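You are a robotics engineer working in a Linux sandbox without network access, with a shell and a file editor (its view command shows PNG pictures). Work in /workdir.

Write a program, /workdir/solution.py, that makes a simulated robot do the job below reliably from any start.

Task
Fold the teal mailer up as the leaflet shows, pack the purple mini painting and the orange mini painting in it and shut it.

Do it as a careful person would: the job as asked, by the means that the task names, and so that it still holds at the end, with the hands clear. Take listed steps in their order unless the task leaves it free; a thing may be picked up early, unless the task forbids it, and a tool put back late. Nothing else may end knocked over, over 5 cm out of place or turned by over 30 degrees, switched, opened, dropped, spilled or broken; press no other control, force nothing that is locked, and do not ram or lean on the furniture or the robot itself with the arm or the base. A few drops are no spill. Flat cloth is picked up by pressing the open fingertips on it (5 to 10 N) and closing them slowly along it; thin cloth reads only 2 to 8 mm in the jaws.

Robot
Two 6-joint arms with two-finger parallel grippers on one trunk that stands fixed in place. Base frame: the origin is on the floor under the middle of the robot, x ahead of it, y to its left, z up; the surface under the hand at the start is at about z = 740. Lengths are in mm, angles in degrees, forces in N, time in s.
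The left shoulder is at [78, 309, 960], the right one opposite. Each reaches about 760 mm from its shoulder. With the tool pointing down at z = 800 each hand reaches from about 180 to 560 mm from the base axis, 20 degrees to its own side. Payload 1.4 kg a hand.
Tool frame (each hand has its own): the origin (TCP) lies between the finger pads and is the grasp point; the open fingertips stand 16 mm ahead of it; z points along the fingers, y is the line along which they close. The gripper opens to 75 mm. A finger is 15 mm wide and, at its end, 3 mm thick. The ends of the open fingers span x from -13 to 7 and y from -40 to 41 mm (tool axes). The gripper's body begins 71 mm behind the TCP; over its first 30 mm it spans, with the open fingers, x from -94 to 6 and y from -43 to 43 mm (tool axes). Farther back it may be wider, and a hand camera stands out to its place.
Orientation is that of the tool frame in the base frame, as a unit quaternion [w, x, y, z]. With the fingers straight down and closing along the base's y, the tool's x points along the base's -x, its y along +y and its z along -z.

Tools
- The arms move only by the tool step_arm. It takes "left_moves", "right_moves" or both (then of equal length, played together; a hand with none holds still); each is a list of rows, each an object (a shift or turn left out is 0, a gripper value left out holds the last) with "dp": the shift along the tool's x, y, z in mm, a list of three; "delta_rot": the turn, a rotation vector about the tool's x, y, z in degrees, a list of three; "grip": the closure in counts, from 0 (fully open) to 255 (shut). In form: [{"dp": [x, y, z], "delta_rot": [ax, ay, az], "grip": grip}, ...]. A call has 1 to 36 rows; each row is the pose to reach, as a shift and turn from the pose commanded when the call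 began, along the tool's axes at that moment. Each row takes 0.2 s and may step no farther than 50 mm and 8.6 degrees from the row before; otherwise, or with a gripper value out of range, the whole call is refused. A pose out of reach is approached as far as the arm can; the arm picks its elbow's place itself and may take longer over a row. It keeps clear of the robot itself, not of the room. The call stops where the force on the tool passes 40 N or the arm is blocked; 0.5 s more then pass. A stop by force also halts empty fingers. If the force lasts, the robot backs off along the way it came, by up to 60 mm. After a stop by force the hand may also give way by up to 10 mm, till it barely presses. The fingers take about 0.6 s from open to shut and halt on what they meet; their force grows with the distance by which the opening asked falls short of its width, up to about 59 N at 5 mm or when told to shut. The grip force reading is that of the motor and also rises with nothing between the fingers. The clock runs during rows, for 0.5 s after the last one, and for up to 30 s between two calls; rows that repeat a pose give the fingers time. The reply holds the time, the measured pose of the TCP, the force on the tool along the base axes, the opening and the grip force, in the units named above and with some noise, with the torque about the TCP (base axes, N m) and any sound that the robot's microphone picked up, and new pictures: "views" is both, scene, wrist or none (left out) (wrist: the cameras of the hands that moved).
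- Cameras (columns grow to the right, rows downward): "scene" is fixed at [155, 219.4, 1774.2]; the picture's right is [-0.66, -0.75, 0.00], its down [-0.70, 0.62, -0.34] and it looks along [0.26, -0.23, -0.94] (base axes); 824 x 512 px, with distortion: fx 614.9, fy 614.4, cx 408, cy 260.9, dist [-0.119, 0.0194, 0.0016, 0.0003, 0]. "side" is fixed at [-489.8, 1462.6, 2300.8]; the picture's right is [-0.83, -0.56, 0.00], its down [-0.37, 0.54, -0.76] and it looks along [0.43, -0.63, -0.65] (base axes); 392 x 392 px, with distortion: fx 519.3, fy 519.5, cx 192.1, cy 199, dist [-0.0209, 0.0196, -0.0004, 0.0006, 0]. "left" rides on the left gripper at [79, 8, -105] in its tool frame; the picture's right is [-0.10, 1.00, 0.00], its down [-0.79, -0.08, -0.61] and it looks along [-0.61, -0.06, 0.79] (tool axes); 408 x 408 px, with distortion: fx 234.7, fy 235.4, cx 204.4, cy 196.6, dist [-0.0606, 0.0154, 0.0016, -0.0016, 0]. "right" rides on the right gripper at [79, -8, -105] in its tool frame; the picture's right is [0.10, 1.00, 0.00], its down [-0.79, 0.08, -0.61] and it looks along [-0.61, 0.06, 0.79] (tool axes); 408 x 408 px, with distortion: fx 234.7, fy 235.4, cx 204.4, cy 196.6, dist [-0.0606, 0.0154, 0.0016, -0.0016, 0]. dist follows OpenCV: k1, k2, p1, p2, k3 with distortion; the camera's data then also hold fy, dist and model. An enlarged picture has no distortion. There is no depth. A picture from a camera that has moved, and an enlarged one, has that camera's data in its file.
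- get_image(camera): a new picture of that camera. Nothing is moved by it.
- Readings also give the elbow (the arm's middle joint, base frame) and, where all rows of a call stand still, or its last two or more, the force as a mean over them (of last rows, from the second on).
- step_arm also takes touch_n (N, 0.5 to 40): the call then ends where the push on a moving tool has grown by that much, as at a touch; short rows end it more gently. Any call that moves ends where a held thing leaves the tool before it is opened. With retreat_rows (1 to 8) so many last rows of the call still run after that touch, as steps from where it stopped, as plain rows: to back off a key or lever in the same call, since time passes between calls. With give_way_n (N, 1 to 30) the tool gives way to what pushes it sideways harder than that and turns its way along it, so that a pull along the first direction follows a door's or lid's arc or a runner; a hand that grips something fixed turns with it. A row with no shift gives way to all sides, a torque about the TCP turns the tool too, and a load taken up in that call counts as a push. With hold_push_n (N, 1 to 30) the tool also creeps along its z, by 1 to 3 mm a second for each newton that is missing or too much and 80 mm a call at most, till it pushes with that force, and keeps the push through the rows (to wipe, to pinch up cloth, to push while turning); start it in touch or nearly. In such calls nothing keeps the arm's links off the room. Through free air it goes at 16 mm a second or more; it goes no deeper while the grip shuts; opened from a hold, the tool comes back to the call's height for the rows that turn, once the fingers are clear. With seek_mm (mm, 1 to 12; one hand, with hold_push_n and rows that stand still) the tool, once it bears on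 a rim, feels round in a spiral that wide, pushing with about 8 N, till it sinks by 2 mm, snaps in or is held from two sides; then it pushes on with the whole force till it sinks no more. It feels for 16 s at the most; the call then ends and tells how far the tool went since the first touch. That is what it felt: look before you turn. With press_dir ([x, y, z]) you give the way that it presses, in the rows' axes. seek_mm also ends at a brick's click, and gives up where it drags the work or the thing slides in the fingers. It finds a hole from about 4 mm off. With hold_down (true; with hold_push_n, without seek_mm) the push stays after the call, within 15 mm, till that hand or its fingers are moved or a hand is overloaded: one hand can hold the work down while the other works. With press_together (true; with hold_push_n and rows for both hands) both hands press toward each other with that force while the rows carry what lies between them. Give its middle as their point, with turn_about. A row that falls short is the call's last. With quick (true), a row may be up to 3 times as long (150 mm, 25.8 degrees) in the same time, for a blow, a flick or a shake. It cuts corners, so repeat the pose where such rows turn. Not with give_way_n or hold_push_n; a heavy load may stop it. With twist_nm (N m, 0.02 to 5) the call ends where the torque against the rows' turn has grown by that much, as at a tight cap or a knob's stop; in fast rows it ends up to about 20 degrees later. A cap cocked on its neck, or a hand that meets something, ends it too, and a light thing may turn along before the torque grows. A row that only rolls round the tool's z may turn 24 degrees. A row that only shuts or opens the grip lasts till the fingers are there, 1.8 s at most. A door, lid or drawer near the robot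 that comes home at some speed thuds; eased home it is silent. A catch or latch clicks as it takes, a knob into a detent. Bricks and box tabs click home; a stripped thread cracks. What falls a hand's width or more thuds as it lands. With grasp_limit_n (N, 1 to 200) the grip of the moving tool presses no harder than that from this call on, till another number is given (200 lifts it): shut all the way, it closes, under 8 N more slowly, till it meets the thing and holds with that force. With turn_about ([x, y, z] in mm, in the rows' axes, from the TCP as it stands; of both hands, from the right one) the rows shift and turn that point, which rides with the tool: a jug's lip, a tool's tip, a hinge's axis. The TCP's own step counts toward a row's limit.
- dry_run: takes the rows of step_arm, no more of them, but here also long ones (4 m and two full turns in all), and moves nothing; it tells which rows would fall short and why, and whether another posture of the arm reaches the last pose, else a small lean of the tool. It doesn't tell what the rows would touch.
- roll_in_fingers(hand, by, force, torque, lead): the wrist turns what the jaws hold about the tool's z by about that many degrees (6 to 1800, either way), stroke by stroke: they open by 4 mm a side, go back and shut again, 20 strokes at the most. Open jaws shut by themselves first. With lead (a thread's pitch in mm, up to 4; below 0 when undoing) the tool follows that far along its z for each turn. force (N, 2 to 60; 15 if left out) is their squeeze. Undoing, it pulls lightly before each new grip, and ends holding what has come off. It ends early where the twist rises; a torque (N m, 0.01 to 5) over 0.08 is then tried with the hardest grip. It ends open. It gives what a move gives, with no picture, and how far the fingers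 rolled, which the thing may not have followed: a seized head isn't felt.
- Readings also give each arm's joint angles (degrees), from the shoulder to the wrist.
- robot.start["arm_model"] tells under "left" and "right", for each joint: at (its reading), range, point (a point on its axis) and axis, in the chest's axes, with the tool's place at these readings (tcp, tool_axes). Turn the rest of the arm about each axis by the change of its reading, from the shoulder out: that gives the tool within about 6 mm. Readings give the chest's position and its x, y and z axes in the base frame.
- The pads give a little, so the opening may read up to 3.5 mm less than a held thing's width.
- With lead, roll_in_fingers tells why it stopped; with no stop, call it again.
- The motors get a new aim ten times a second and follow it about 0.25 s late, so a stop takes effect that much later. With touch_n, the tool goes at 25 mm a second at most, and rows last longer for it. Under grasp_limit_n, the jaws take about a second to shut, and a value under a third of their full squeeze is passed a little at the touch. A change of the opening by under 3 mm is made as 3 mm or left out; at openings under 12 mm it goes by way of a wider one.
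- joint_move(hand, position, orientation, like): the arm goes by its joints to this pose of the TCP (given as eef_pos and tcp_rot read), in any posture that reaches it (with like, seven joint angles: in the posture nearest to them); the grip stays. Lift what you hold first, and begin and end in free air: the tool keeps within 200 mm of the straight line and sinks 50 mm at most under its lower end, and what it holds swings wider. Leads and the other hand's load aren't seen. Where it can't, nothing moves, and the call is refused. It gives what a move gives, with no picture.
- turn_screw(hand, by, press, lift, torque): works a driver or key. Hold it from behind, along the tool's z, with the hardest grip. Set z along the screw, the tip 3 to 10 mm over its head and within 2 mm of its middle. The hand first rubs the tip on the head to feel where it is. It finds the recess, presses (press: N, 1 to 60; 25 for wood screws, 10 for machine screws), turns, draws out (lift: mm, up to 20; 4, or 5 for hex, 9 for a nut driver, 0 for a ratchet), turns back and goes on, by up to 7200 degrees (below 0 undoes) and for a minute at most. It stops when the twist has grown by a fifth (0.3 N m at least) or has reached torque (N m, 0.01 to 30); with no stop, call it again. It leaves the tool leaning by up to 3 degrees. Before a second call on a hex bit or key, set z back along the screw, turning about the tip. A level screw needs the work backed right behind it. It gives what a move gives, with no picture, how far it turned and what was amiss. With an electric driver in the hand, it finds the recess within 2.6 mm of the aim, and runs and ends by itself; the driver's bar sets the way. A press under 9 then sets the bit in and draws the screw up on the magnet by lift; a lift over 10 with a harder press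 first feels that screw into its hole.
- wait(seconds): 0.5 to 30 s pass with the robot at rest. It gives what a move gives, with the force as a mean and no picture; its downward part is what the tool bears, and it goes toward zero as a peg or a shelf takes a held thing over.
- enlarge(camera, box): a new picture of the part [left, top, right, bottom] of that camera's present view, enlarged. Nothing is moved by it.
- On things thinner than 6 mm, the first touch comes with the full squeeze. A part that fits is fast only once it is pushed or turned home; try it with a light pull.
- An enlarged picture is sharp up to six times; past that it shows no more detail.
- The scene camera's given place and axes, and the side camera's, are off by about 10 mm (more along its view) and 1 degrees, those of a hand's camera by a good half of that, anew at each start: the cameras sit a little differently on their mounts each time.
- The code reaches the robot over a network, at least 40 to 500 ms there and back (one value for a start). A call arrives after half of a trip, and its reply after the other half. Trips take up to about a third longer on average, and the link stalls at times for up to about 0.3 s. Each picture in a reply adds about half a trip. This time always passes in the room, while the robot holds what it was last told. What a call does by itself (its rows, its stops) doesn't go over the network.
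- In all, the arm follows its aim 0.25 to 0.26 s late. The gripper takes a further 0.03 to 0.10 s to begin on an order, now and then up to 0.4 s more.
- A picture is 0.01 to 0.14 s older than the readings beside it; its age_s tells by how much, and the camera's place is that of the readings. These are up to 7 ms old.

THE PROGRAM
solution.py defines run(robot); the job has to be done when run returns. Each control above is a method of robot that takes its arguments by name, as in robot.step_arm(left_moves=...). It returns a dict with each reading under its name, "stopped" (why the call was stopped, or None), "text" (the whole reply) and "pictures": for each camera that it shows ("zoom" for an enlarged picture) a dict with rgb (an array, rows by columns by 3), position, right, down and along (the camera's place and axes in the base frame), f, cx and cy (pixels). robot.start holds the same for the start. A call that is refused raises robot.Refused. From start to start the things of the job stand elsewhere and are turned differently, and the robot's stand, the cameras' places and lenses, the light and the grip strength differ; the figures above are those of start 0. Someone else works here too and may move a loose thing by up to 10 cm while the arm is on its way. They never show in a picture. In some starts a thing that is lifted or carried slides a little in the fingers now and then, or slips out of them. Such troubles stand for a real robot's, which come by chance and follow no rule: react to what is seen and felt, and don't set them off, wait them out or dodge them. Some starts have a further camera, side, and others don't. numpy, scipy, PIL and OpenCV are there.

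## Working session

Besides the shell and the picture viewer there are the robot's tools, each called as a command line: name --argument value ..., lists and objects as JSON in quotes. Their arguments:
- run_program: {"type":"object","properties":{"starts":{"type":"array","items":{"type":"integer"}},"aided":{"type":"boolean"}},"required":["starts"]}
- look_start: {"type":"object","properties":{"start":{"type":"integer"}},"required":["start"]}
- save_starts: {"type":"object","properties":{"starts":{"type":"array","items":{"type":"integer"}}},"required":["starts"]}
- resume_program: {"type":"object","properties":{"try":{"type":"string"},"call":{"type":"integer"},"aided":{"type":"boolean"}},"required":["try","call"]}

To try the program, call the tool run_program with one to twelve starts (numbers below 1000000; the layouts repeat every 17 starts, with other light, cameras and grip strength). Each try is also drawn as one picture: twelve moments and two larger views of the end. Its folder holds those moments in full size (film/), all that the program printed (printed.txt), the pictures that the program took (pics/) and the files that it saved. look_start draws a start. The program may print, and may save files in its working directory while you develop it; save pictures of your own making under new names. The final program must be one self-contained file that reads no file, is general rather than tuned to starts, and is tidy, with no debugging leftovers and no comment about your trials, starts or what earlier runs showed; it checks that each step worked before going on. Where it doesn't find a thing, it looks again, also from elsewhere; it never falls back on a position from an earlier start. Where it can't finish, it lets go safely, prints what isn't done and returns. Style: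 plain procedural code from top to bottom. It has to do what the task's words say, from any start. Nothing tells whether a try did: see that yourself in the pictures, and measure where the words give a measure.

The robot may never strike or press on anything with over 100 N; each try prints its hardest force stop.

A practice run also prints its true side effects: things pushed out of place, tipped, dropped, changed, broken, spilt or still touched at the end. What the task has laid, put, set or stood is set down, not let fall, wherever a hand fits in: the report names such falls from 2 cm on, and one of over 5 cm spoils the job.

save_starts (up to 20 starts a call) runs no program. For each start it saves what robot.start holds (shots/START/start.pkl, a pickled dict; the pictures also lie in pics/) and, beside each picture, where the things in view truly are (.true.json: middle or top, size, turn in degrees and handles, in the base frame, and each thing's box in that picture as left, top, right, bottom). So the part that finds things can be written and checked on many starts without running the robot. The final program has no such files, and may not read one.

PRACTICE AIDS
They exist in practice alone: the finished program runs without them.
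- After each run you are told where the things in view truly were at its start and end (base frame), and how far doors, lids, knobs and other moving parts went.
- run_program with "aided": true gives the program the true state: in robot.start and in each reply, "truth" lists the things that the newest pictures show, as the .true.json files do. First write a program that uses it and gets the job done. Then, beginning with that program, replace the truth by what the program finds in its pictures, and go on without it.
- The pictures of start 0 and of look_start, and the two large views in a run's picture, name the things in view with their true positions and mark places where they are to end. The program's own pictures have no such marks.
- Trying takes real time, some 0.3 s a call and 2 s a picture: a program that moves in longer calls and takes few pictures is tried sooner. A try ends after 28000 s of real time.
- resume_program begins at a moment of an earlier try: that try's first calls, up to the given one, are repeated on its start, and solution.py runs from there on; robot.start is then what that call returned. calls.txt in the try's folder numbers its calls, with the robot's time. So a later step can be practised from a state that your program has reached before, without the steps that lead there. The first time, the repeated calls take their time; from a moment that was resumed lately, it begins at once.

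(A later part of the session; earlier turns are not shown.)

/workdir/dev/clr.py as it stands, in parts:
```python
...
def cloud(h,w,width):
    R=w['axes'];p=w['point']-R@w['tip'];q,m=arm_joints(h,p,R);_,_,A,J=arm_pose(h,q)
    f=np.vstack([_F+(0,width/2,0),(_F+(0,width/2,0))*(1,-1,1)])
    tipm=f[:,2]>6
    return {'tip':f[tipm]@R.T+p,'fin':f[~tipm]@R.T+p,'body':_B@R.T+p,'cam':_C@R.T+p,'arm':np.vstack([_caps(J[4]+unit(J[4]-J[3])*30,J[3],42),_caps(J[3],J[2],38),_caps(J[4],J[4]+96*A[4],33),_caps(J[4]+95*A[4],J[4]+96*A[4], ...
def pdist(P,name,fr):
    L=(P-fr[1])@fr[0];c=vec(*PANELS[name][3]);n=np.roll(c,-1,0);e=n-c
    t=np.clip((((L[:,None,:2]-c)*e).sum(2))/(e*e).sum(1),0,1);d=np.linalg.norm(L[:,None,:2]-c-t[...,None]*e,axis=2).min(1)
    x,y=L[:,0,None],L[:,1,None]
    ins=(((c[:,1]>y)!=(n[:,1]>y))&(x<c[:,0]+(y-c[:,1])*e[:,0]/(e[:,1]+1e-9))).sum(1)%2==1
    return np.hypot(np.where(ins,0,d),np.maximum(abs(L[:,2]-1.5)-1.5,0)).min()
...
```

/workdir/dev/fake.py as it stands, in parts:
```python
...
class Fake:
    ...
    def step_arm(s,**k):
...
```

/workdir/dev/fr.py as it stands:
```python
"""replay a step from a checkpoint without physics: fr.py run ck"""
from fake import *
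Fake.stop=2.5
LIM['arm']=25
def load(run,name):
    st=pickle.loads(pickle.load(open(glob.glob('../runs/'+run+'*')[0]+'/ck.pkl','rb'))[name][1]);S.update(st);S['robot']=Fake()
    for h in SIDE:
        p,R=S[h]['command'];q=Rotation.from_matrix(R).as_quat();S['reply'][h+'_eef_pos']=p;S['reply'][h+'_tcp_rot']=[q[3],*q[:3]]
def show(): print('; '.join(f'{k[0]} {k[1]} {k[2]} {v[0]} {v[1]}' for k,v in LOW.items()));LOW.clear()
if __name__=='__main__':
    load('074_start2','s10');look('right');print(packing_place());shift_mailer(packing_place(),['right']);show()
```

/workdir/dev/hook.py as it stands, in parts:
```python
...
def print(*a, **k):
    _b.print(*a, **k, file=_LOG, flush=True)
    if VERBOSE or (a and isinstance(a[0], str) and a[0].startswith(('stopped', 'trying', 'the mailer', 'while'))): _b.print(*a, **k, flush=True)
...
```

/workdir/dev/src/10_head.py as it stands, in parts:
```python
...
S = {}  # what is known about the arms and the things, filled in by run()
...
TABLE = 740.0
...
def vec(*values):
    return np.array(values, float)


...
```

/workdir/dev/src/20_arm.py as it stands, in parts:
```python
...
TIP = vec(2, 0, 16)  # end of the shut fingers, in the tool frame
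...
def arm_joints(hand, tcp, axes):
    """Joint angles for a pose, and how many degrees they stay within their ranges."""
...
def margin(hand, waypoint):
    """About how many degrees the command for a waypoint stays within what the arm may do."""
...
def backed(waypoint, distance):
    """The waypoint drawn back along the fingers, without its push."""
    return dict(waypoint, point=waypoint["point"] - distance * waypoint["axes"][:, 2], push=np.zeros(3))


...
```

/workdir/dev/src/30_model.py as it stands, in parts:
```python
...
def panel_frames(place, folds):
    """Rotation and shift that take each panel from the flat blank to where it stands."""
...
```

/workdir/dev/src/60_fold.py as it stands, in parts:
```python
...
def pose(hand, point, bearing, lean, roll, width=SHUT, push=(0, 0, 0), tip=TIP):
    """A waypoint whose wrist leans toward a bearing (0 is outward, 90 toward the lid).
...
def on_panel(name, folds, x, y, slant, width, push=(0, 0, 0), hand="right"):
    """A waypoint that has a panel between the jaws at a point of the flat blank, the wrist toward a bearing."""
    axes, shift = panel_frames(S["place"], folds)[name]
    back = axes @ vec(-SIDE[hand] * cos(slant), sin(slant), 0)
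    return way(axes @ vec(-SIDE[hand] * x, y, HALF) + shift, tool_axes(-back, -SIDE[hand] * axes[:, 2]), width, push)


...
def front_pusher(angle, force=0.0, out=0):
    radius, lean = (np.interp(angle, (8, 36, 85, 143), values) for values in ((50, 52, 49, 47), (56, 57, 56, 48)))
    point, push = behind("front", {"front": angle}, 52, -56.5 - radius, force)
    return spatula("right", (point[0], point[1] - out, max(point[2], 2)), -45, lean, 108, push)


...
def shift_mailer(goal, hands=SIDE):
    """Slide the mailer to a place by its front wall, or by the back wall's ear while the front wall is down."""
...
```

resume_program --try "078_start32" --call 279 --aided true

```text
start 32: the program ran to its end; ended at 699 s after 112 calls; force stops 1, the hardest at 40 N; side effects: none; picture: runs/079_start32/film.png
truly, at the start (base frame, mm): teal mailer middle [416.0, 43.0, 741.0], turned -92.0 degrees; purple mini painting middle [426.0, -284.0, 749.0], turned -79.0 degrees; teal mailer inside top [420.0, 43.0, 743.0], turned -92.0 degrees; orange mini painting middle [589.0, -198.0, 749.0], turned 7.0 degrees; teal mailer left front ear middle [334.0, 157.0, 741.0], turned to -0.0 degrees (shut 90.0, open 0.0); teal mailer front wall middle [328.0, 47.0, 741.0], turned to 0.0 degrees (shut 90.0, open 0.0); teal mailer right inner wall middle [408.0, -146.0, 741.0], turned to 0.0 degrees (shut 90.0, open 0.0); teal mailer left outer wall middle [421.0, 163.0, 741.0], turned to -0.0 degrees (shut 90.0, open 0.0); teal mailer left wall top middle [422.0, 198.0, 741.0], turned to 0.0 degrees (shut 90.0, open 0.0); teal mailer right wall top middle [409.0, -112.0, 741.0], turned to 0.0 degrees (shut 90.0, open 0.0); teal mailer left inner wall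 middle [424.0, 232.0, 741.0], turned to 0.0 degrees (shut 90.0, open 0.0); teal mailer right front ear middle [325.0, -63.0, 741.0], turned to -0.0 degrees (shut 90.0, open 0.0); teal mailer right outer wall middle [411.0, -77.0, 741.0], turned to -0.0 degrees (shut 90.0, open 0.0); teal mailer left back ear middle [507.0, 149.0, 741.0], turned to 0.0 degrees (shut 90.0, open 0.0); teal mailer back wall middle [504.0, 39.0, 741.0], turned to -0.0 degrees (shut 90.0, open 0.0); teal mailer right back ear middle [498.0, -70.0, 741.0], turned to 0.0 degrees (shut 90.0, open 0.0)
truly, at the end (base frame, mm): teal mailer middle [354.0, 33.0, 741.0], turned -90.0 degrees; purple mini painting middle [334.0, -334.0, 749.0], turned 0.0 degrees; teal mailer inside top [358.0, 33.0, 743.0], turned -90.0 degrees; orange mini painting middle [530.0, -334.0, 749.0], turned 3.0 degrees; teal mailer right inner wall middle [355.0, -157.0, 742.0], turned to -0.0 degrees (shut 90.0, open 0.0); teal mailer right wall top middle [355.0, -122.0, 742.0], turned to 0.1 degrees (shut 90.0, open 0.0); teal mailer right back ear middle [425.0, -75.0, 770.0], turned to 24.0 degrees (shut 90.0, open 0.0); teal mailer right outer wall middle [355.0, -87.0, 742.0], turned to 0.0 degrees (shut 90.0, open 0.0); teal mailer right lid wing middle [497.0, -67.0, 823.0], turned to -1.4 degrees (shut 90.0, open 0.0); teal mailer right front ear middle [268.0, -78.0, 742.0], turned to 0.0 degrees (shut 90.0, open 0.0); teal mailer back wall middle [433.0, 33.0, 764.0], turned to 44.1 degrees (shut 90.0, open 0.0); teal mailer lid middle [496.0, 34.0, 823.0], turned to -1.1 degrees (shut 90.0, open 0.0); teal mailer left inner wall middle [352.0, 222.0, 742.0], turned to -0.0 degrees (shut 90.0, open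 0.0); teal mailer left wall top middle [353.0, 187.0, 742.0], turned to 0.0 degrees (shut 90.0, open 0.0); teal mailer tuck flap middle [556.0, 34.0, 879.0], turned to -0.0 degrees (shut 90.0, open 0.0); teal mailer front wall middle [266.0, 32.0, 742.0], turned to 0.0 degrees (shut 90.0, open 0.0)
truly, parts that move: teal mailer left front ear turns from 90 (shut) to 0 (open) degrees: -0 at the start, -0 to 0.3 on the way, 0.3 at the end; teal mailer front wall turns from 90 (shut) to 0 (open) degrees: 0 at the start, 0 to 0 on the way, 0 at the end; teal mailer right inner wall turns from 90 (shut) to 0 (open) degrees: 0 at the start, 0 to 0 on the way, -0 at the end; teal mailer left outer wall turns from 90 (shut) to 0 (open) degrees: -0 at the start, -0 to -0 on the way, 0 at the end; teal mailer left wall top turns from 90 (shut) to 0 (open) degrees: 0 at the start, 0 to 0 on the way, 0 at the end; teal mailer right wall top turns from 90 (shut) to 0 (open) degrees: 0 at the start, 0 to 0.1 on the way, 0.1 at the end; teal mailer left inner wall turns from 90 (shut) to 0 (open) degrees: 0 at the start, 0 to 0 on the way, -0 at the end; teal mailer right front ear turns from 90 (shut) to 0 (open) degrees: -0 at the start, -0 to -0 on the way, 0 at the end
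margin 24.308188837481943
  FORCE right 30 [-2.   2.7 30.1] t611
22.5: 104mm 16.3deg q[ -0.8   7.5   1.9 -13.9 -13.5  -5.7] F[-2.   2.7 30.1]
23.0: 106mm 16.8deg q[ -0.8   7.7   1.9 -14.  -13.9  -6.1] F[-1.2  1.6 29.2]
23.5: 108mm 17.3deg q[ -0.8   7.8   1.9 -14.3 -14.4  -6.2] F[-1.7  2.5 29.1]
margin 1.0066018260837808
  >> right hand out of reach, approached as far as the arm can: row 1 (row 1: the arm would meet the robot's body; short by 3.0 mm and 1.0 degrees)
13.0 a move was cut short: out of reach
11.5: 81mm 17.6deg q[ 0.1  2.9  0.6 14.1 -2.3 -1.5] F[-2.7 -0.9 11.9]
12.0: 84mm 18.2deg q[-0.1  3.   0.6 14.5 -2.5 -1.6] F[-1.4 -0.4 14.8]
12.5: 87mm 18.8deg q[-0.   3.2  0.7 14.9 -2.6 -1.8] F[-2.9 -1.5 14.6]
margin 52.86890566730743
  FORCE right 34 [ 7.5 -9.3 31.4] t666
  FORCE right 36 [ 5.9 -8.6 34.3] t671
  FORCE right 38 [10.9 -9.2 35.2] t673
  >> stopped in row 1 (right hand): the force on the tool passed its limit at 40 N (the readings are from after the stop); the commanded pose is now the measured one
15 a move was cut short: stopped in row 1 (right hand): the force on the tool passed its limit at 40 N (the readings are from after the stop); the commanded pose is now the measured one
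12.0: 55mm 26.8deg q[  3.6  -5.5   7.2 -22.7 -10.   -4.6] F[ 6.8 -7.7 35.3]
13.0: 57mm 27.2deg q[  3.6  -5.3   7.3 -23.  -10.8  -4.7] F[10.9 -9.2 35.2]
14.0: 58mm 27.5deg q[  3.6  -5.1   7.4 -23.2 -11.4  -4.8] F[ 8.2 -7.  35.8]
margin 24.308188837481943
18.0: 85mm 16.6deg q[  0.    3.4   4.3 -13.3 -14.5  -2.9] F[ 1.2 -1.4 22.1]
20.0: 93mm 18.5deg q[  0.    4.    4.2 -14.1 -16.2  -3.4] F[ 2.2 -1.9 25.7]
22.0: 101mm 20.5deg q[  0.2   4.4   4.4 -15.2 -17.9  -3.9] F[ 2.1 -1.7 27.2]
```

```bash
cd /workdir/runs/078_start32; awk '$2>766 && $2<792' calls.txt | tr '\n' ';'; grep -l "blocked" ../*/log.txt | tr '\n' ' '; grep -h -o ".\{0,60\}>> stopped in row [0-9]* ([a-z ]*): the arm was blocked ([a-z ]*)" ../*/log.txt | tail -20
```

```text
365 766.2 s step_arm;366 767.7 s step_arm;367 768.0 s enlarge;368 769.6 s step_arm;369 770.8 s step_arm;370 772.1 s step_arm;371 773.3 s step_arm;372 774.3 s step_arm;373 775.4 s step_arm;374 776.6 s step_arm;375 777.7 s step_arm;376 778.7 s step_arm;377 780.0 s step_arm;378 781.0 s step_arm;379 782.6 s step_arm;380 784.1 s step_arm;381 785.9 s step_arm;382 787.3 s step_arm;383 789.4 s step_arm;../078_start32/log.txt ,-6][58:F3.7 e1,-6,-6][67:F4.8 e2,-9,-8][67:F5.3 e2,-4,-5]  >> stopped in row 1 (right hand): the arm was blocked (hand on something outside)
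```

```bash
cd /workdir/dev; cat > ../solution.py <<'EOF'
def run(robot):
    print("\n".join(l[:300] for l in robot.start["text"].split("\n") if not l.startswith(("truth", "chest"))))
    r = robot.enlarge(camera="scene", box=[250, 130, 570, 330])
    robot.get_image(camera="right")
EOF
```

```text
(no output)
```

resume_program --try "078_start32" --call 378

```text
start 32: the program ran to its end; ended at 782 s after 2 calls; force stops 1, the hardest at 40 N; side effects: gift box is still touched; gift box front is still touched; picture: runs/080_start32/film.png
truly, at the start (base frame, mm): teal mailer middle [416.0, 43.0, 741.0], turned -92.0 degrees; purple mini painting middle [426.0, -284.0, 749.0], turned -79.0 degrees; teal mailer inside top [420.0, 43.0, 743.0], turned -92.0 degrees; orange mini painting middle [589.0, -198.0, 749.0], turned 7.0 degrees; teal mailer left front ear middle [334.0, 157.0, 741.0], turned to -0.0 degrees (shut 90.0, open 0.0); teal mailer front wall middle [328.0, 47.0, 741.0], turned to 0.0 degrees (shut 90.0, open 0.0); teal mailer right inner wall middle [408.0, -146.0, 741.0], turned to 0.0 degrees (shut 90.0, open 0.0); teal mailer left outer wall middle [421.0, 163.0, 741.0], turned to -0.0 degrees (shut 90.0, open 0.0); teal mailer left wall top middle [422.0, 198.0, 741.0], turned to 0.0 degrees (shut 90.0, open 0.0); teal mailer right wall top middle [409.0, -112.0, 741.0], turned to 0.0 degrees (shut 90.0, open 0.0); teal mailer left inner wall middle [424.0, 232.0, 741.0], turned to 0.0 degrees (shut 90.0, open 0.0); teal mailer right front ear middle [325.0, -63.0, 741.0], turned to -0.0 degrees (shut 90.0, open 0.0); teal mailer right outer wall middle [411.0, -77.0, 741.0], turned to -0.0 degrees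 (shut 90.0, open 0.0); teal mailer left back ear middle [507.0, 149.0, 741.0], turned to 0.0 degrees (shut 90.0, open 0.0); teal mailer back wall middle [504.0, 39.0, 741.0], turned to -0.0 degrees (shut 90.0, open 0.0); teal mailer right back ear middle [498.0, -70.0, 741.0], turned to 0.0 degrees (shut 90.0, open 0.0)
truly, at the end (base frame, mm): teal mailer middle [419.0, 23.0, 742.0], turned -66.0 degrees; purple mini painting middle [332.0, -334.0, 749.0], turned 0.0 degrees; teal mailer inside top [423.0, 25.0, 743.0], turned -66.0 degrees; orange mini painting middle [521.0, -330.0, 749.0], turned 0.0 degrees; teal mailer back wall middle [492.0, 56.0, 762.0], turned to 41.5 degrees (shut 90.0, open 0.0); teal mailer front wall middle [352.0, -7.0, 768.0], turned to 57.8 degrees (shut 90.0, open 0.0); teal mailer right front ear middle [398.0, -107.0, 767.0], turned to 0.0 degrees (shut 90.0, open 0.0); teal mailer left back ear middle [446.0, 156.0, 762.0], turned to 0.2 degrees (shut 90.0, open 0.0); teal mailer left outer wall middle [370.0, 133.0, 742.0], turned to 0.0 degrees (shut 90.0, open 0.0); teal mailer right outer wall middle [468.0, -86.0, 742.0], turned to 0.0 degrees (shut 90.0, open 0.0); teal mailer right back ear middle [529.0, -45.0, 769.0], turned to 23.7 degrees (shut 90.0, open 0.0); teal mailer lid middle [552.0, 83.0, 819.0], turned to -0.8 degrees (shut 90.0, open 0.0); teal mailer left front ear middle [308.0, 94.0, 767.0], turned to 0.3 degrees (shut 90.0, open 0.0); teal mailer right wall top middle [483.0, -118.0, 742.0], turned to 0.0 degrees (shut 90.0, open 0.0); teal mailer left wall top middle [355.0, 165.0, 742.0], turned to 0.0 degrees (shut 90.0, open 0.0); teal mailer left lid wing middle [510.0, 175.0, 819.0], turned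 to 0.0 degrees (shut 90.0, open 0.0)
truly, parts that move: teal mailer left front ear turns from 90 (shut) to 0 (open) degrees: -0 at the start, -0 to 0.3 on the way, 0.3 at the end; teal mailer front wall turns from 90 (shut) to 0 (open) degrees: 0 at the start, 0 to 57.8 on the way, 57.8 at the end; teal mailer right inner wall turns from 90 (shut) to 0 (open) degrees: 0 at the start, 0 to 0 on the way, -0 at the end; teal mailer left outer wall turns from 90 (shut) to 0 (open) degrees: -0 at the start, -0 to -0 on the way, 0 at the end; teal mailer left wall top turns from 90 (shut) to 0 (open) degrees: 0 at the start, 0 to 0 on the way, 0 at the end; teal mailer right wall top turns from 90 (shut) to 0 (open) degrees: 0 at the start, 0 to 0.1 on the way, 0 at the end; teal mailer left inner wall turns from 90 (shut) to 0 (open) degrees: 0 at the start, 0 to 0 on the way, -0 at the end; teal mailer right front ear turns from 90 (shut) to 0 (open) degrees: -0 at the start, -0 to -0 on the way, 0 at the end
clock: 781.0
left_eef_pos: [438.9, 44.0, 757.9]
left_tcp_rot: [0.282, 0.402, 0.839, -0.235]
left_contact_force: [-0.8, 0.9, 18.0]
left_ft_torque: [-0.01, -0.03, 0.0]
left_opening: 0.0
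left_grip_force: 45.9
left_joint angles: [26.5, 40.3, 0.0, 113.5, -9.7, 64.6, -16.4]
left_elbow: [230.9, 215.0, 1161.1]
right_eef_pos: [373.0, -49.5, 834.3]
right_tcp_rot: [-0.488, 0.824, -0.285, 0.023]
right_contact_force: [-3.8, -2.4, -6.1]
right_ft_torque: [-0.06, 0.2, -0.03]
right_opening: 75.0
right_grip_force: 0.5
right_joint angles: [32.1, 19.4, 0.0, 151.7, -44.0, 59.9, -94.5]
right_elbow: [151.1, -243.1, 1209.2]
right joints allow a turn about the tool's z of: [220.0, -20.0]
stops so far: 1, the hardest at 40 N
```

resume_program --try "078_start32" --call 379

```text
start 32: the program ran to its end; ended at 784 s after 2 calls; force stops 0; side effects: gift box is still touched; gift box front is still touched; picture: runs/081_start32/film.png
truly, at the start (base frame, mm): teal mailer middle [416.0, 43.0, 741.0], turned -92.0 degrees; purple mini painting middle [426.0, -284.0, 749.0], turned -79.0 degrees; teal mailer inside top [420.0, 43.0, 743.0], turned -92.0 degrees; orange mini painting middle [589.0, -198.0, 749.0], turned 7.0 degrees; teal mailer left front ear middle [334.0, 157.0, 741.0], turned to -0.0 degrees (shut 90.0, open 0.0); teal mailer front wall middle [328.0, 47.0, 741.0], turned to 0.0 degrees (shut 90.0, open 0.0); teal mailer right inner wall middle [408.0, -146.0, 741.0], turned to 0.0 degrees (shut 90.0, open 0.0); teal mailer left outer wall middle [421.0, 163.0, 741.0], turned to -0.0 degrees (shut 90.0, open 0.0); teal mailer left wall top middle [422.0, 198.0, 741.0], turned to 0.0 degrees (shut 90.0, open 0.0); teal mailer right wall top middle [409.0, -112.0, 741.0], turned to 0.0 degrees (shut 90.0, open 0.0); teal mailer left inner wall middle [424.0, 232.0, 741.0], turned to 0.0 degrees (shut 90.0, open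 0.0); teal mailer right front ear middle [325.0, -63.0, 741.0], turned to -0.0 degrees (shut 90.0, open 0.0); teal mailer right outer wall middle [411.0, -77.0, 741.0], turned to -0.0 degrees (shut 90.0, open 0.0); teal mailer left back ear middle [507.0, 149.0, 741.0], turned to 0.0 degrees (shut 90.0, open 0.0); teal mailer back wall middle [504.0, 39.0, 741.0], turned to -0.0 degrees (shut 90.0, open 0.0); teal mailer right back ear middle [498.0, -70.0, 741.0], turned to 0.0 degrees (shut 90.0, open 0.0)
truly, at the end (base frame, mm): teal mailer middle [423.0, 23.0, 749.0], turned -64.0 degrees; purple mini painting middle [332.0, -334.0, 749.0], turned 0.0 degrees; teal mailer inside top [427.0, 24.0, 750.0], turned -64.0 degrees; orange mini painting middle [521.0, -330.0, 749.0], turned 0.0 degrees; teal mailer back wall middle [498.0, 58.0, 759.0], turned to 41.5 degrees (shut 90.0, open 0.0); teal mailer front wall middle [350.0, -12.0, 775.0], turned to 28.8 degrees (shut 90.0, open 0.0); teal mailer right front ear middle [398.0, -111.0, 774.0], turned to 0.0 degrees (shut 90.0, open 0.0); teal mailer left back ear middle [449.0, 157.0, 759.0], turned to 0.2 degrees (shut 90.0, open 0.0); teal mailer left outer wall middle [372.0, 131.0, 749.0], turned to 0.1 degrees (shut 90.0, open 0.0); teal mailer right outer wall middle [475.0, -86.0, 749.0], turned to 0.1 degrees (shut 90.0, open 0.0); teal mailer right back ear middle [538.0, -42.0, 767.0], turned to 23.7 degrees (shut 90.0, open 0.0); teal mailer lid middle [563.0, 89.0, 807.0], turned to -0.8 degrees (shut 90.0, open 0.0); teal mailer right wall top middle [490.0, -117.0, 749.0], turned to 0.0 degrees (shut 90.0, open 0.0); teal mailer left wall top middle [357.0, 162.0, 749.0], turned to 0.0 degrees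 (shut 90.0, open 0.0); teal mailer left front ear middle [304.0, 87.0, 774.0], turned to 0.3 degrees (shut 90.0, open 0.0); teal mailer left lid wing middle [520.0, 180.0, 807.0], turned to 0.0 degrees (shut 90.0, open 0.0)
truly, parts that move: teal mailer left front ear turns from 90 (shut) to 0 (open) degrees: -0 at the start, -0 to 0.3 on the way, 0.3 at the end; teal mailer front wall turns from 90 (shut) to 0 (open) degrees: 0 at the start, 0 to 57.5 on the way, 28.8 at the end; teal mailer right inner wall turns from 90 (shut) to 0 (open) degrees: 0 at the start, 0 to 0 on the way, 0 at the end; teal mailer left outer wall turns from 90 (shut) to 0 (open) degrees: -0 at the start, -0 to 0.1 on the way, 0.1 at the end; teal mailer left wall top turns from 90 (shut) to 0 (open) degrees: 0 at the start, 0 to 0 on the way, 0 at the end; teal mailer right wall top turns from 90 (shut) to 0 (open) degrees: 0 at the start, 0 to 0 on the way, 0 at the end; teal mailer left inner wall turns from 90 (shut) to 0 (open) degrees: 0 at the start, 0 to 0 on the way, 0 at the end; teal mailer right front ear turns from 90 (shut) to 0 (open) degrees: -0 at the start, -0 to -0 on the way, 0 at the end
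clock: 782.6
left_eef_pos: [448.3, 38.1, 767.4]
left_tcp_rot: [0.305, 0.405, 0.827, -0.244]
left_contact_force: [-0.1, 0.1, -0.9]
left_ft_torque: [-0.07, -0.08, -0.06]
left_opening: 0.0
left_grip_force: 45.9
left_joint angles: [26.3, 39.8, 0.0, 113.3, -12.2, 63.5, -16.4]
left_elbow: [229.9, 216.0, 1163.1]
right_eef_pos: [368.7, -50.8, 828.4]
right_tcp_rot: [-0.48, 0.827, -0.291, 0.013]
right_contact_force: [0.6, -0.2, 0.1]
right_ft_torque: [-0.07, 0.15, -0.03]
right_opening: 75.0
right_grip_force: 0.2
right_joint angles: [32.2, 19.6, 0.0, 151.7, -42.7, 59.7, -94.1]
right_elbow: [152.1, -242.1, 1209.2]
right joints allow a turn about the tool's z of: [220.0, -20.0]
stops so far: 2, the hardest at 40 N
stopped in row 1 (right hand): the arm was blocked (hand on something outside); the commanded pose is now the measured one
```

```bash
cd /workdir/dev; cat > ../solution.py <<'EOF'
import numpy as np
from scipy.spatial.transform import Rotation
np.set_printoptions(precision=1, suppress=True)
def run(robot):
    r = robot.start
    w, x, y, z = r["right_tcp_rot"]; R = Rotation.from_quat([x, y, z, w]).as_matrix()
    n = Rotation.from_euler("z", -66, degrees=True).apply([0, .92, .39]); d = R.T @ n
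    p0 = np.array(r["right_eef_pos"]); total = 0
    for step in [0, 0] + [2] * 14:
        r = robot.step_arm(right_moves=[dict(dp=(d * step).tolist())]); total += step
        print(total, round((np.array(r["right_eef_pos"]) - p0) @ n, 1), np.array(r["right_contact_force"]), r["right_joint angles"], r["stopped"])
        if r["stopped"]: break
EOF
```

```text
(no output)
```

resume_program --try "078_start32" --call 378

```text
start 32: the program ran to its end; ended at 798 s after 16 calls; force stops 0; side effects: gift box is still touched; picture: runs/082_start32/film.png
truly, at the start (base frame, mm): teal mailer middle [416.0, 43.0, 741.0], turned -92.0 degrees; purple mini painting middle [426.0, -284.0, 749.0], turned -79.0 degrees; teal mailer inside top [420.0, 43.0, 743.0], turned -92.0 degrees; orange mini painting middle [589.0, -198.0, 749.0], turned 7.0 degrees; teal mailer left front ear middle [334.0, 157.0, 741.0], turned to -0.0 degrees (shut 90.0, open 0.0); teal mailer front wall middle [328.0, 47.0, 741.0], turned to 0.0 degrees (shut 90.0, open 0.0); teal mailer right inner wall middle [408.0, -146.0, 741.0], turned to 0.0 degrees (shut 90.0, open 0.0); teal mailer left outer wall middle [421.0, 163.0, 741.0], turned to -0.0 degrees (shut 90.0, open 0.0); teal mailer left wall top middle [422.0, 198.0, 741.0], turned to 0.0 degrees (shut 90.0, open 0.0); teal mailer right wall top middle [409.0, -112.0, 741.0], turned to 0.0 degrees (shut 90.0, open 0.0); teal mailer left inner wall middle [424.0, 232.0, 741.0], turned to 0.0 degrees (shut 90.0, open 0.0); teal mailer right front ear middle [325.0, -63.0, 741.0], turned to -0.0 degrees (shut 90.0, open 0.0); teal mailer right outer wall middle [411.0, -77.0, 741.0], turned to -0.0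 degrees (shut 90.0, open 0.0); teal mailer left back ear middle [507.0, 149.0, 741.0], turned to 0.0 degrees (shut 90.0, open 0.0); teal mailer back wall middle [504.0, 39.0, 741.0], turned to -0.0 degrees (shut 90.0, open 0.0); teal mailer right back ear middle [498.0, -70.0, 741.0], turned to 0.0 degrees (shut 90.0, open 0.0)
truly, at the end (base frame, mm): teal mailer middle [419.0, 23.0, 741.0], turned -66.0 degrees; purple mini painting middle [332.0, -334.0, 749.0], turned 0.0 degrees; teal mailer inside top [423.0, 25.0, 743.0], turned -66.0 degrees; orange mini painting middle [521.0, -330.0, 749.0], turned 0.0 degrees; teal mailer back wall middle [492.0, 57.0, 762.0], turned to 41.4 degrees (shut 90.0, open 0.0); teal mailer left back ear middle [446.0, 156.0, 761.0], turned to 0.2 degrees (shut 90.0, open 0.0); teal mailer front wall middle [348.0, -9.0, 764.0], turned to 47.0 degrees (shut 90.0, open 0.0); teal mailer left outer wall middle [370.0, 133.0, 742.0], turned to 0.1 degrees (shut 90.0, open 0.0); teal mailer right back ear middle [530.0, -45.0, 769.0], turned to 23.7 degrees (shut 90.0, open 0.0); teal mailer lid middle [552.0, 83.0, 819.0], turned to -0.8 degrees (shut 90.0, open 0.0); teal mailer right outer wall middle [469.0, -86.0, 742.0], turned to 0.1 degrees (shut 90.0, open 0.0); teal mailer right front ear middle [395.0, -109.0, 764.0], turned to 0.0 degrees (shut 90.0, open 0.0); teal mailer left front ear middle [304.0, 92.0, 764.0], turned to 0.3 degrees (shut 90.0, open 0.0); teal mailer left wall top middle [355.0, 164.0, 742.0], turned to 0.0 degrees (shut 90.0, open 0.0); teal mailer left lid wing middle [511.0, 175.0, 819.0], turned to 0.0 degrees (shut 90.0, open 0.0); teal mailer right lid wing middle [594.0, -8.0, 819.0],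 turned to -1.4 degrees (shut 90.0, open 0.0)
truly, parts that move: teal mailer left front ear turns from 90 (shut) to 0 (open) degrees: -0 at the start, -0 to 0.3 on the way, 0.3 at the end; teal mailer front wall turns from 90 (shut) to 0 (open) degrees: 0 at the start, 0 to 92.3 on the way, 47 at the end; teal mailer right inner wall turns from 90 (shut) to 0 (open) degrees: 0 at the start, 0 to 0 on the way, 0 at the end; teal mailer left outer wall turns from 90 (shut) to 0 (open) degrees: -0 at the start, -0 to 0.1 on the way, 0.1 at the end; teal mailer left wall top turns from 90 (shut) to 0 (open) degrees: 0 at the start, 0 to 0 on the way, 0 at the end; teal mailer right wall top turns from 90 (shut) to 0 (open) degrees: 0 at the start, 0 to 0 on the way, 0 at the end; teal mailer left inner wall turns from 90 (shut) to 0 (open) degrees: 0 at the start, 0 to 0 on the way, 0 at the end; teal mailer right front ear turns from 90 (shut) to 0 (open) degrees: -0 at the start, -0 to -0 on the way, 0 at the end
0 0.0 [-4.6 -1.9 -4.3] [32.1, 19.4, 0.0, 151.7, -44.0, 59.8, -94.5] None
0 0.2 [-3.7 -1.1 -5.5] [32.1, 19.4, 0.0, 151.7, -44.0, 59.8, -94.5] None
2 4.9 [-5.1 -2.5 -4.9] [32.1, 19.4, 0.0, 151.1, -43.9, 59.9, -94.5] None
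4 6.9 [-3.6 -0.7 -5.7] [32.0, 19.3, 0.0, 150.7, -43.6, 59.9, -94.6] None
6 9.0 [-4.9 -1.1 -5. ] [32.0, 19.3, 0.0, 150.3, -43.3, 59.9, -94.6] None
8 11.0 [-4.6 -2.3 -4.3] [32.0, 19.2, 0.0, 150.0, -42.9, 60.0, -94.7] None
10 12.9 [-3.2 -0.5 -5.9] [32.0, 19.2, 0.0, 149.5, -42.3, 60.0, -94.7] None
12 14.6 [-5.  -1.9 -4.4] [31.9, 18.9, 0.0, 149.1, -41.5, 60.0, -94.7] None
14 17.0 [-4.7  0.  -4.9] [31.9, 18.9, 0.0, 148.6, -41.1, 60.0, -94.7] None
16 20.3 [-2.8 -2.4 -3.1] [31.9, 18.6, 0.0, 148.2, -40.8, 60.0, -94.7] None
18 28.2 [-3.2  0.1 -4.7] [31.9, 18.5, 0.0, 147.3, -40.9, 60.0, -94.9] None
20 55.9 [ 0.3  1.  -2.5] [31.7, 17.7, 0.0, 145.5, -43.7, 60.0, -95.7] None
22 60.3 [-0.1 -0.4 -2.3] [31.7, 17.2, 0.0, 145.4, -44.0, 60.0, -95.8] None
24 64.4 [ 0.6  0.6 -2.5] [31.6, 17.2, 0.0, 144.9, -44.0, 60.0, -96.2] None
26 68.0 [-2.7 -0.1  0.1] [31.5, 17.2, 0.0, 144.4, -44.0, 60.0, -96.2] None
28 70.4 [ 0.2  0.1 -1.6] [31.5, 17.2, 0.0, 144.1, -44.0, 60.0, -96.2] None
```

```bash
cd /workdir/dev; cat > ../solution.py <<'EOF'
import numpy as np
from scipy.spatial.transform import Rotation
np.set_printoptions(precision=1, suppress=True)
def run(robot):
    r = robot.start
    w, x, y, z = r["right_tcp_rot"]; R = Rotation.from_quat([x, y, z, w]).as_matrix()
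    M = R.T @ Rotation.from_euler("z", -66, degrees=True).as_matrix()
    n, t, s = M @ [0, .92, .39], M @ [0, -.39, .92], M @ [1, 0, 0]
    for name, d in [("t", -t * 5), ("t", t * 5), ("t", -t * 10), ("t", t * 10), ("s", s * 10), ("s", -s * 10), ("n", n * 8 - t * 4), ("n", -n * 8 + t * 4), ("t", -t * 16), ("t", t * 16), ("n", n * 14 - t * 6)]:
        p0 = np.array(r["right_eef_pos"]); c = r["clock"]
        r = robot.step_arm(right_moves=[dict(dp=d.tolist())])
        print(name, round(np.linalg.norm(d)), M.T @ R.T @ (np.array(r["right_eef_pos"]) - p0), np.array(r["right_contact_force"]), round(r["clock"] - c, 2), r["stopped"])
        if r["stopped"]: break
EOF
cat > t2.py <<'EOF'
from fr import *
load('078_start32','s4');S['place']=vec(414.6,22.1,-65.4);S['folds'].update({'front':29,'back':41,'right back ear':25});print(S['table'])
import clr;clr.look=lambda *a:None
try: shift_mailer(vec(405,20,-66))
except Trouble: __import__('traceback').print_exc()
show()
EOF
python3 t2.py 2>&1 | tail -12
```

```text
Traceback (most recent call last):
  File "/workdir/dev/t2.py", line 4, in <module>
    try: shift_mailer(vec(405,20,-66))
         ~~~~~~~~~~~~^^^^^^^^^^^^^^^^^
  File "<string>", line 1503, in shift_mailer
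  File "<string>", line 1457, in clamp
  File "<string>", line 408, in travel
  File "<string>", line 268, in move
clr.Trouble: the right arm can't reach a waypoint
{'near': np.float64(255.0), 'far': np.float64(785.0), 'right': np.float64(-590.0)}
```

resume_program --try "078_start32" --call 378

```text
start 32: the program ran to its end; ended at 793 s after 11 calls; force stops 0; side effects: gift box is still touched; picture: runs/083_start32/film.png
truly, at the start (base frame, mm): teal mailer middle [416.0, 43.0, 741.0], turned -92.0 degrees; purple mini painting middle [426.0, -284.0, 749.0], turned -79.0 degrees; teal mailer inside top [420.0, 43.0, 743.0], turned -92.0 degrees; orange mini painting middle [589.0, -198.0, 749.0], turned 7.0 degrees; teal mailer left front ear middle [334.0, 157.0, 741.0], turned to -0.0 degrees (shut 90.0, open 0.0); teal mailer front wall middle [328.0, 47.0, 741.0], turned to 0.0 degrees (shut 90.0, open 0.0); teal mailer right inner wall middle [408.0, -146.0, 741.0], turned to 0.0 degrees (shut 90.0, open 0.0); teal mailer left outer wall middle [421.0, 163.0, 741.0], turned to -0.0 degrees (shut 90.0, open 0.0); teal mailer left wall top middle [422.0, 198.0, 741.0], turned to 0.0 degrees (shut 90.0, open 0.0); teal mailer right wall top middle [409.0, -112.0, 741.0], turned to 0.0 degrees (shut 90.0, open 0.0); teal mailer left inner wall middle [424.0, 232.0, 741.0], turned to 0.0 degrees (shut 90.0, open 0.0); teal mailer right front ear middle [325.0, -63.0, 741.0], turned to -0.0 degrees (shut 90.0, open 0.0); teal mailer right outer wall middle [411.0, -77.0, 741.0], turned to -0.0 degrees (shut 90.0, open 0.0); teal mailer left back ear middle [507.0, 149.0, 741.0], turned to 0.0 degrees (shut 90.0, open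 0.0); teal mailer back wall middle [504.0, 39.0, 741.0], turned to -0.0 degrees (shut 90.0, open 0.0); teal mailer right back ear middle [498.0, -70.0, 741.0], turned to 0.0 degrees (shut 90.0, open 0.0)
truly, at the end (base frame, mm): teal mailer middle [419.0, 23.0, 741.0], turned -66.0 degrees; purple mini painting middle [332.0, -334.0, 749.0], turned 0.0 degrees; teal mailer inside top [423.0, 25.0, 743.0], turned -66.0 degrees; orange mini painting middle [521.0, -330.0, 749.0], turned 0.0 degrees; teal mailer back wall middle [492.0, 56.0, 762.0], turned to 41.4 degrees (shut 90.0, open 0.0); teal mailer left back ear middle [446.0, 156.0, 761.0], turned to 0.2 degrees (shut 90.0, open 0.0); teal mailer front wall middle [349.0, -8.0, 765.0], turned to 50.2 degrees (shut 90.0, open 0.0); teal mailer left outer wall middle [370.0, 133.0, 742.0], turned to 0.0 degrees (shut 90.0, open 0.0); teal mailer right back ear middle [530.0, -45.0, 769.0], turned to 23.7 degrees (shut 90.0, open 0.0); teal mailer lid middle [552.0, 83.0, 819.0], turned to -0.8 degrees (shut 90.0, open 0.0); teal mailer right outer wall middle [469.0, -86.0, 742.0], turned to 0.0 degrees (shut 90.0, open 0.0); teal mailer right front ear middle [396.0, -108.0, 765.0], turned to 0.0 degrees (shut 90.0, open 0.0); teal mailer left front ear middle [305.0, 92.0, 765.0], turned to 0.3 degrees (shut 90.0, open 0.0); teal mailer left wall top middle [355.0, 164.0, 742.0], turned to 0.0 degrees (shut 90.0, open 0.0); teal mailer left lid wing middle [510.0, 175.0, 819.0], turned to 0.0 degrees (shut 90.0, open 0.0); teal mailer right wall top middle [483.0, -118.0, 742.0], turned to 0.0 degrees (shut 90.0, open 0.0)
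truly, parts that move: teal mailer left front ear turns from 90 (shut) to 0 (open) degrees: -0 at the start, -0 to 0.3 on the way, 0.3 at the end; teal mailer front wall turns from 90 (shut) to 0 (open) degrees: 0 at the start, 0 to 100.1 on the way, 50.2 at the end; teal mailer right inner wall turns from 90 (shut) to 0 (open) degrees: 0 at the start, 0 to 0 on the way, 0 at the end; teal mailer left outer wall turns from 90 (shut) to 0 (open) degrees: -0 at the start, -0 to -0 on the way, 0 at the end; teal mailer left wall top turns from 90 (shut) to 0 (open) degrees: 0 at the start, 0 to 0 on the way, 0 at the end; teal mailer right wall top turns from 90 (shut) to 0 (open) degrees: 0 at the start, 0 to 0 on the way, 0 at the end; teal mailer left inner wall turns from 90 (shut) to 0 (open) degrees: 0 at the start, 0 to 0 on the way, 0 at the end; teal mailer right front ear turns from 90 (shut) to 0 (open) degrees: -0 at the start, -0 to -0 on the way, 0 at the end
t 5 [0.  3.7 2.5] [-6.4 -2.8 -0.1] 1.1 None
t 5 [0.1 0.5 0.8] [-2.1  0.9 -5.7] 1.1 None
t 10 [0.  6.7 2.2] [-6.4 -2.7  1.5] 1.0 None
t 10 [ 0.  -0.2  2.2] [ 0.4  1.  -3.8] 1.0 None
s 10 [ 3.1 -0.7  3. ] [-1.7  3.  -4.9] 1.1 None
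s 10 [-2.8  0.5  0.6] [-0.2 -2.4 -4.6] 1.0 None
n 9 [-0.1  6.1  2.8] [-2.9 -2.  -2.8] 1.1 None
n 9 [-0.3 -1.1  3.6] [ 0.8 -1.2 -2.4] 1.0 None
t 16 [ 0.5  9.9 -0.4] [-3.4 -3.2  4.1] 1.0 None
t 16 [-0.9  0.6 20.1] [ 1.9  0.1 -3. ] 1.1 None
n 15 [-0.  21.1 20. ] [-1.3 -0.6  0.8] 1.0 None
```

```bash
cd /workdir/dev; cat > t2.py <<'EOF'
from fr import *
load('078_start32','s4');S['folds'].update({'front':29,'back':41,'right back ear':25})
for place in ((345,30,-90),(405,20,-66),(415,22,-65),(430,22,-65),(440,40,-60),(380,60,-110),(460,20,-90)):
  S['place']=vec(*place)
  for back in (38,50):
    out=[]
    for slant in (10,0,-10,-20,-30,25):
        g=on_panel("right back ear", {"back": back, "right back ear": 32}, 114, 92, slant, 46)
        out.append((slant,round(margin('right',g)),round(margin('right',backed(g,50)))))
    print(place,back,out,arm_joints('right',g['point']-g['axes']@TIP,g['axes'])[0])
S['folds']={'back':42,'right back ear':25,'front':23}
for x in (385,395,405,415,425,435,450):
  for yaw in (-72,-66,-60):
    S['place']=vec(x,20,yaw)
    print(x,yaw,min(round(margin('right',front_pusher(a,f))) for a,f in ((8,0),(30,1),(50,3),(70,5),(90,5),(120,3),(146,3))),round(margin('right',front_pusher(8,out=25))),round(margin('left',pose("left", (0, 32, 3), 0, 42, -165, push=(0, -2, -15)))),end=' | ')
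  print()
EOF
python3 t2.py 2>&1 | tail -32; cat fk.py
```

```text
(345, 30, -90) 38 [(10, 37, 33), (0, 38, 33), (-10, 17, 20), (-20, -6, -10), (-30, -27, -38), (25, 39, 38)] [ 13.  46.   8.  23.  49. -13.]
(345, 30, -90) 50 [(10, 39, 35), (0, 25, 29), (-10, 0, -2), (-20, -25, -34), (-30, -44, -56), (25, 42, 40)] [ 15.  37.  24.   5.  46. -13.]
(405, 20, -66) 38 [(10, 2, -9), (0, 24, 23), (-10, 21, 18), (-20, 21, 16), (-30, 11, 8), (25, -55, -70)] [ 16.  87. -76.  91.  49. -47.]
(405, 20, -66) 50 [(10, 27, 26), (0, 21, 19), (-10, 18, 14), (-20, 15, 14), (-30, -10, -17), (25, -6, -17)] [ 15.  86. -76.  81.  51. -48.]
(415, 22, -65) 38 [(10, -14, -26), (0, 24, 21), (-10, 20, 18), (-20, 21, 16), (-30, 14, 12), (25, -70, -86)] [ 16.  88. -76.  92.  49. -48.]
(415, 22, -65) 50 [(10, 26, 22), (0, 21, 19), (-10, 18, 13), (-20, 19, 13), (-30, -7, -14), (25, -21, -33)] [ 15.  86. -76.  82.  51. -49.]
(430, 22, -65) 38 [(10, -29, -41), (0, 15, 6), (-10, 20, 17), (-20, 20, 16), (-30, 17, 15), (25, -85, -101)] [ 16.  88. -76.  92.  49. -48.]
(430, 22, -65) 50 [(10, 17, 7), (0, 21, 19), (-10, 17, 13), (-20, 19, 13), (-30, -4, -11), (25, -36, -48)] [ 15.  86. -76.  83.  51. -50.]
(440, 40, -60) 38 [(10, -68, -81), (0, -26, -37), (-10, 19, 17), (-20, 18, 14), (-30, 22, 17), (25, -121, -137)] [ 18.  88. -76.  95.  48. -52.]
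(440, 40, -60) 50 [(10, -24, -35), (0, 16, 6), (-10, 15, 12), (-20, 16, 11), (-30, 1, -4), (25, -73, -86)] [ 18.  86. -76.  86.  50. -54.]
(380, 60, -110) 38 [(10, 35, 27), (0, 19, 19), (-10, 0, -7), (-20, -20, -34), (-30, -36, -52), (25, 43, 39)] [ 16.  36.  31. -10.  40.  16.]
(380, 60, -110) 50 [(10, 28, 21), (0, 4, 0), (-10, -16, -29), (-20, -35, -52), (-30, -49, -65), (25, 37, 32)] [ 19.  31.  41. -23.  32.  14.]
(460, 20, -90) 38 [(10, 34, 32), (0, 35, 31), (-10, 37, 32), (-20, 16, 13), (-30, -1, -8), (25, 16, 10)] [  9.  73. -46.  55.  50. -19.]
(460, 20, -90) 50 [(10, 36, 33), (0, 36, 31), (-10, 22, 21), (-20, -2, -5), (-30, -17, -27), (25, 40, 39)] [ 10.  57. -17.  29.  48. -19.]
385 -72 7 -1 36 | 385 -66 10 3 31 | 385 -60 14 8 26 | 
395 -72 10 2 39 | 395 -66 14 6 34 | 395 -60 13 11 29 | 
405 -72 12 5 42 | 405 -66 15 10 37 | 405 -60 12 14 32 | 
415 -72 13 9 46 | 415 -66 17 13 40 | 415 -60 12 13 35 | 
425 -72 15 11 49 | 425 -66 18 15 43 | 425 -60 11 12 38 | 
435 -72 16 13 52 | 435 -66 17 17 46 | 435 -60 10 11 41 | 
450 -72 19 15 57 | 450 -66 16 20 51 | 450 -60 9 10 46 | 
from fake import *
import time,sys
clr.rep=clr.truth=clr.peek=clr.ck=clr.SEEN=lambda *a:None
Fake.stop=2.5
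def full(): return {'front':89,'back':90,**{f'{h} {e} ear':90 for h in SIDE for e in ('front','back')},**side_folds(90,180,'left'),**side_folds(90,180,'right')}
def st(folds):
    S['folds']=folds
    for h in SIDE: S[h]['pose']=read_pose(h)
def drag():
    for b,e in ((40,20),(52,35)):
        p=S['place'];st({'back':b,'right back ear':e});look('right');shift_mailer(vec(400,20,-66));S['place']=p
def front():
    st({'back':46,'right back ear':25});look('right');Fake.stop=58;start_front_wall();Fake.stop=2.5;look('right');crease_front_wall();look('right');shift_mailer(folding_place())
def back():
    st({'back':46,'right back ear':25,'front':82});look('right');crease_back_wall();look('right')
def walls():
    st({'back':62,'front':62,**{f'{h} {e} ear':90 for h in SIDE for e in ('front','back')}});look('right');right_walls();look('right');roll_side('right')
def ear():
    st({});look('right');Fake.stop=50;lift_back_ear();Fake.stop=2.5;look('right');start_back_wall();look('right');stand_back_wall();look('right')
P=lambda *xs:[(x,y,-90) for x,y in xs]
for f,ps in ((ear,[(276,5,-85),(276,45,-95),(350,20,-90),(364,0,-85),(364,42,-95)]),(drag,P((295,0),(350,45),(375,20))),(front,[(392,0,-71),(392,42,-71),(400,20,-66),(392,0,-61),(408,42,-61),(408,0,-71)]),(back,P((358,0),(366,20),(374,42))),(walls,P((358,0),(374,42)))):
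    if len(sys.argv)<2 or f.__name__ in sys.argv: print('==',f.__name__);trial(f,ps)
```

```bash
cd /workdir/dev; sed -n 20,45p clr.py; cat > t2.py <<'EOF'
from fr import *
load('078_start32','s4')
S['place']=vec(405,20,-66)
for back in (36,44,52):
  for ear in (18,30):
    S['folds']={'front':20,'back':back,'right back ear':ear}
    fr=panel_frames(S['place'],S['folds'])
    for slant in (10,0,-10):
        g=on_panel("right back ear", {"back": back, "right back ear": 32}, 114, 92, slant, 46)
        c,q,m=cloud('right',g,46);P=np.vstack(list(c.values()))
        print(back,ear,slant,round(P[:,2].min()-TABLE),{n:round(pdist(P,n,fr).min()) for n in ('right back ear','right wing','right outer','right inner','back')})
EOF
python3 t2.py 2>&1 | tail -32
```

```text
def pdist(P,name,fr):
    L=(P-fr[1])@fr[0];c=vec(*PANELS[name][3]);n=np.roll(c,-1,0);e=n-c
    t=np.clip((((L[:,None,:2]-c)*e).sum(2))/(e*e).sum(1),0,1);d=np.linalg.norm(L[:,None,:2]-c-t[...,None]*e,axis=2).min(1)
    x,y=L[:,0,None],L[:,1,None]
    ins=(((c[:,1]>y)!=(n[:,1]>y))&(x<c[:,0]+(y-c[:,1])*e[:,0]/(e[:,1]+1e-9))).sum(1)%2==1
    return np.hypot(np.where(ins,0,d),np.maximum(abs(L[:,2]-1.5)-1.5,0)).min()
def ab(n): return ''.join(w[0] for w in n.split()).upper() if ' ' in n else n
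def clear(tag,folds,lim=10,**hands):
    fr=panel_frames(S['place'],folds);out=[];cl={}
    for h,w in hands.items():
        c,q,m=cloud(h,w,w['width'] or 0);cl[h]=np.vstack(list(c.values()));o=[f'{h[0]} m{m:.0f}']
        if m<3: o.append(str(q))
        for part,P in c.items():
            if part!='tip' and P[:,2].min()-TABLE<lim and part!='fin' or part=='fin' and P[:,2].min()-TABLE<4: o.append(f'{part}/table {P[:,2].min()-TABLE:.0f}')
            if part=='tip': continue
            b=P[(P[:,2]>800)&(P[:,2]<930)]
            if len(b) and b[:,0].min()<175 and part!='arm': o.append(f'{part}/beam x{b[:,0].min():.0f}')
            Pn=P[np.linalg.norm(P-at(0,0,50),axis=1)<330]
            for n in fr:
                if not len(Pn): break
                d=pdist(Pn,n,fr[n])
                if d<(lim if part!='fin' else lim*.4): o.append(f'{part}/{ab(n)} {d:.0f}')
        if h=='right' and cl[h][:,1].min()<-390: o.append('ymin %.0f'%cl[h][:,1].min())
        out.append(' '.join(o))
    if len(cl)==2:
        d=cKDTree(cl['left']).query(cl['right'])[0].min();out.append('hands %.0f'%d)
Traceback (most recent call last):
  File "/workdir/dev/t2.py", line 11, in <module>
    print(back,ear,slant,round(P[:,2].min()-TABLE),{n:round(pdist(P,n,fr).min()) for n in ('right back ear','right wing','right outer','right inner','back')})
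                                                            ~~~~~^^^^^^^^
  File "/workdir/dev/clr.py", line 21, in pdist
    L=(P-fr[1])@fr[0];c=vec(*PANELS[name][3]);n=np.roll(c,-1,0);e=n-c
         ~~^^^
KeyError: 1
```

```bash
cd /workdir/dev; sed -i 's/pdist(P,n,fr).min()/pdist(P,n,fr[n])/' t2.py; python3 t2.py 2>&1 | tail -32
```

```text
36 18 10 15 {'right back ear': 9, 'right wing': 27, 'right outer': 29, 'right inner': 35, 'back': 35}
36 18 0 14 {'right back ear': 9, 'right wing': 35, 'right outer': 28, 'right inner': 13, 'back': 35}
36 18 -10 -4 {'right back ear': 9, 'right wing': 40, 'right outer': 23, 'right inner': 0, 'back': 35}
36 30 10 15 {'right back ear': 20, 'right wing': 27, 'right outer': 29, 'right inner': 35, 'back': 35}
36 30 0 14 {'right back ear': 20, 'right wing': 35, 'right outer': 28, 'right inner': 13, 'back': 35}
36 30 -10 -4 {'right back ear': 20, 'right wing': 40, 'right outer': 23, 'right inner': 0, 'back': 35}
44 18 10 19 {'right back ear': 9, 'right wing': 27, 'right outer': 29, 'right inner': 25, 'back': 35}
44 18 0 3 {'right back ear': 9, 'right wing': 35, 'right outer': 28, 'right inner': 0, 'back': 35}
44 18 -10 -17 {'right back ear': 9, 'right wing': 40, 'right outer': 23, 'right inner': 0, 'back': 35}
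44 30 10 19 {'right back ear': 20, 'right wing': 27, 'right outer': 29, 'right inner': 25, 'back': 35}
44 30 0 3 {'right back ear': 20, 'right wing': 35, 'right outer': 28, 'right inner': 0, 'back': 35}
44 30 -10 -17 {'right back ear': 20, 'right wing': 40, 'right outer': 23, 'right inner': 0, 'back': 35}
52 18 10 14 {'right back ear': 9, 'right wing': 27, 'right outer': 29, 'right inner': 16, 'back': 35}
52 18 0 -9 {'right back ear': 9, 'right wing': 35, 'right outer': 28, 'right inner': 0, 'back': 35}
52 18 -10 -30 {'right back ear': 9, 'right wing': 40, 'right outer': 23, 'right inner': 0, 'back': 35}
52 30 10 14 {'right back ear': 20, 'right wing': 27, 'right outer': 29, 'right inner': 16, 'back': 35}
52 30 0 -9 {'right back ear': 20, 'right wing': 35, 'right outer': 28, 'right inner': 0, 'back': 35}
52 30 -10 -30 {'right back ear': 20, 'right wing': 40, 'right outer': 23, 'right inner': 0, 'back': 35}
```

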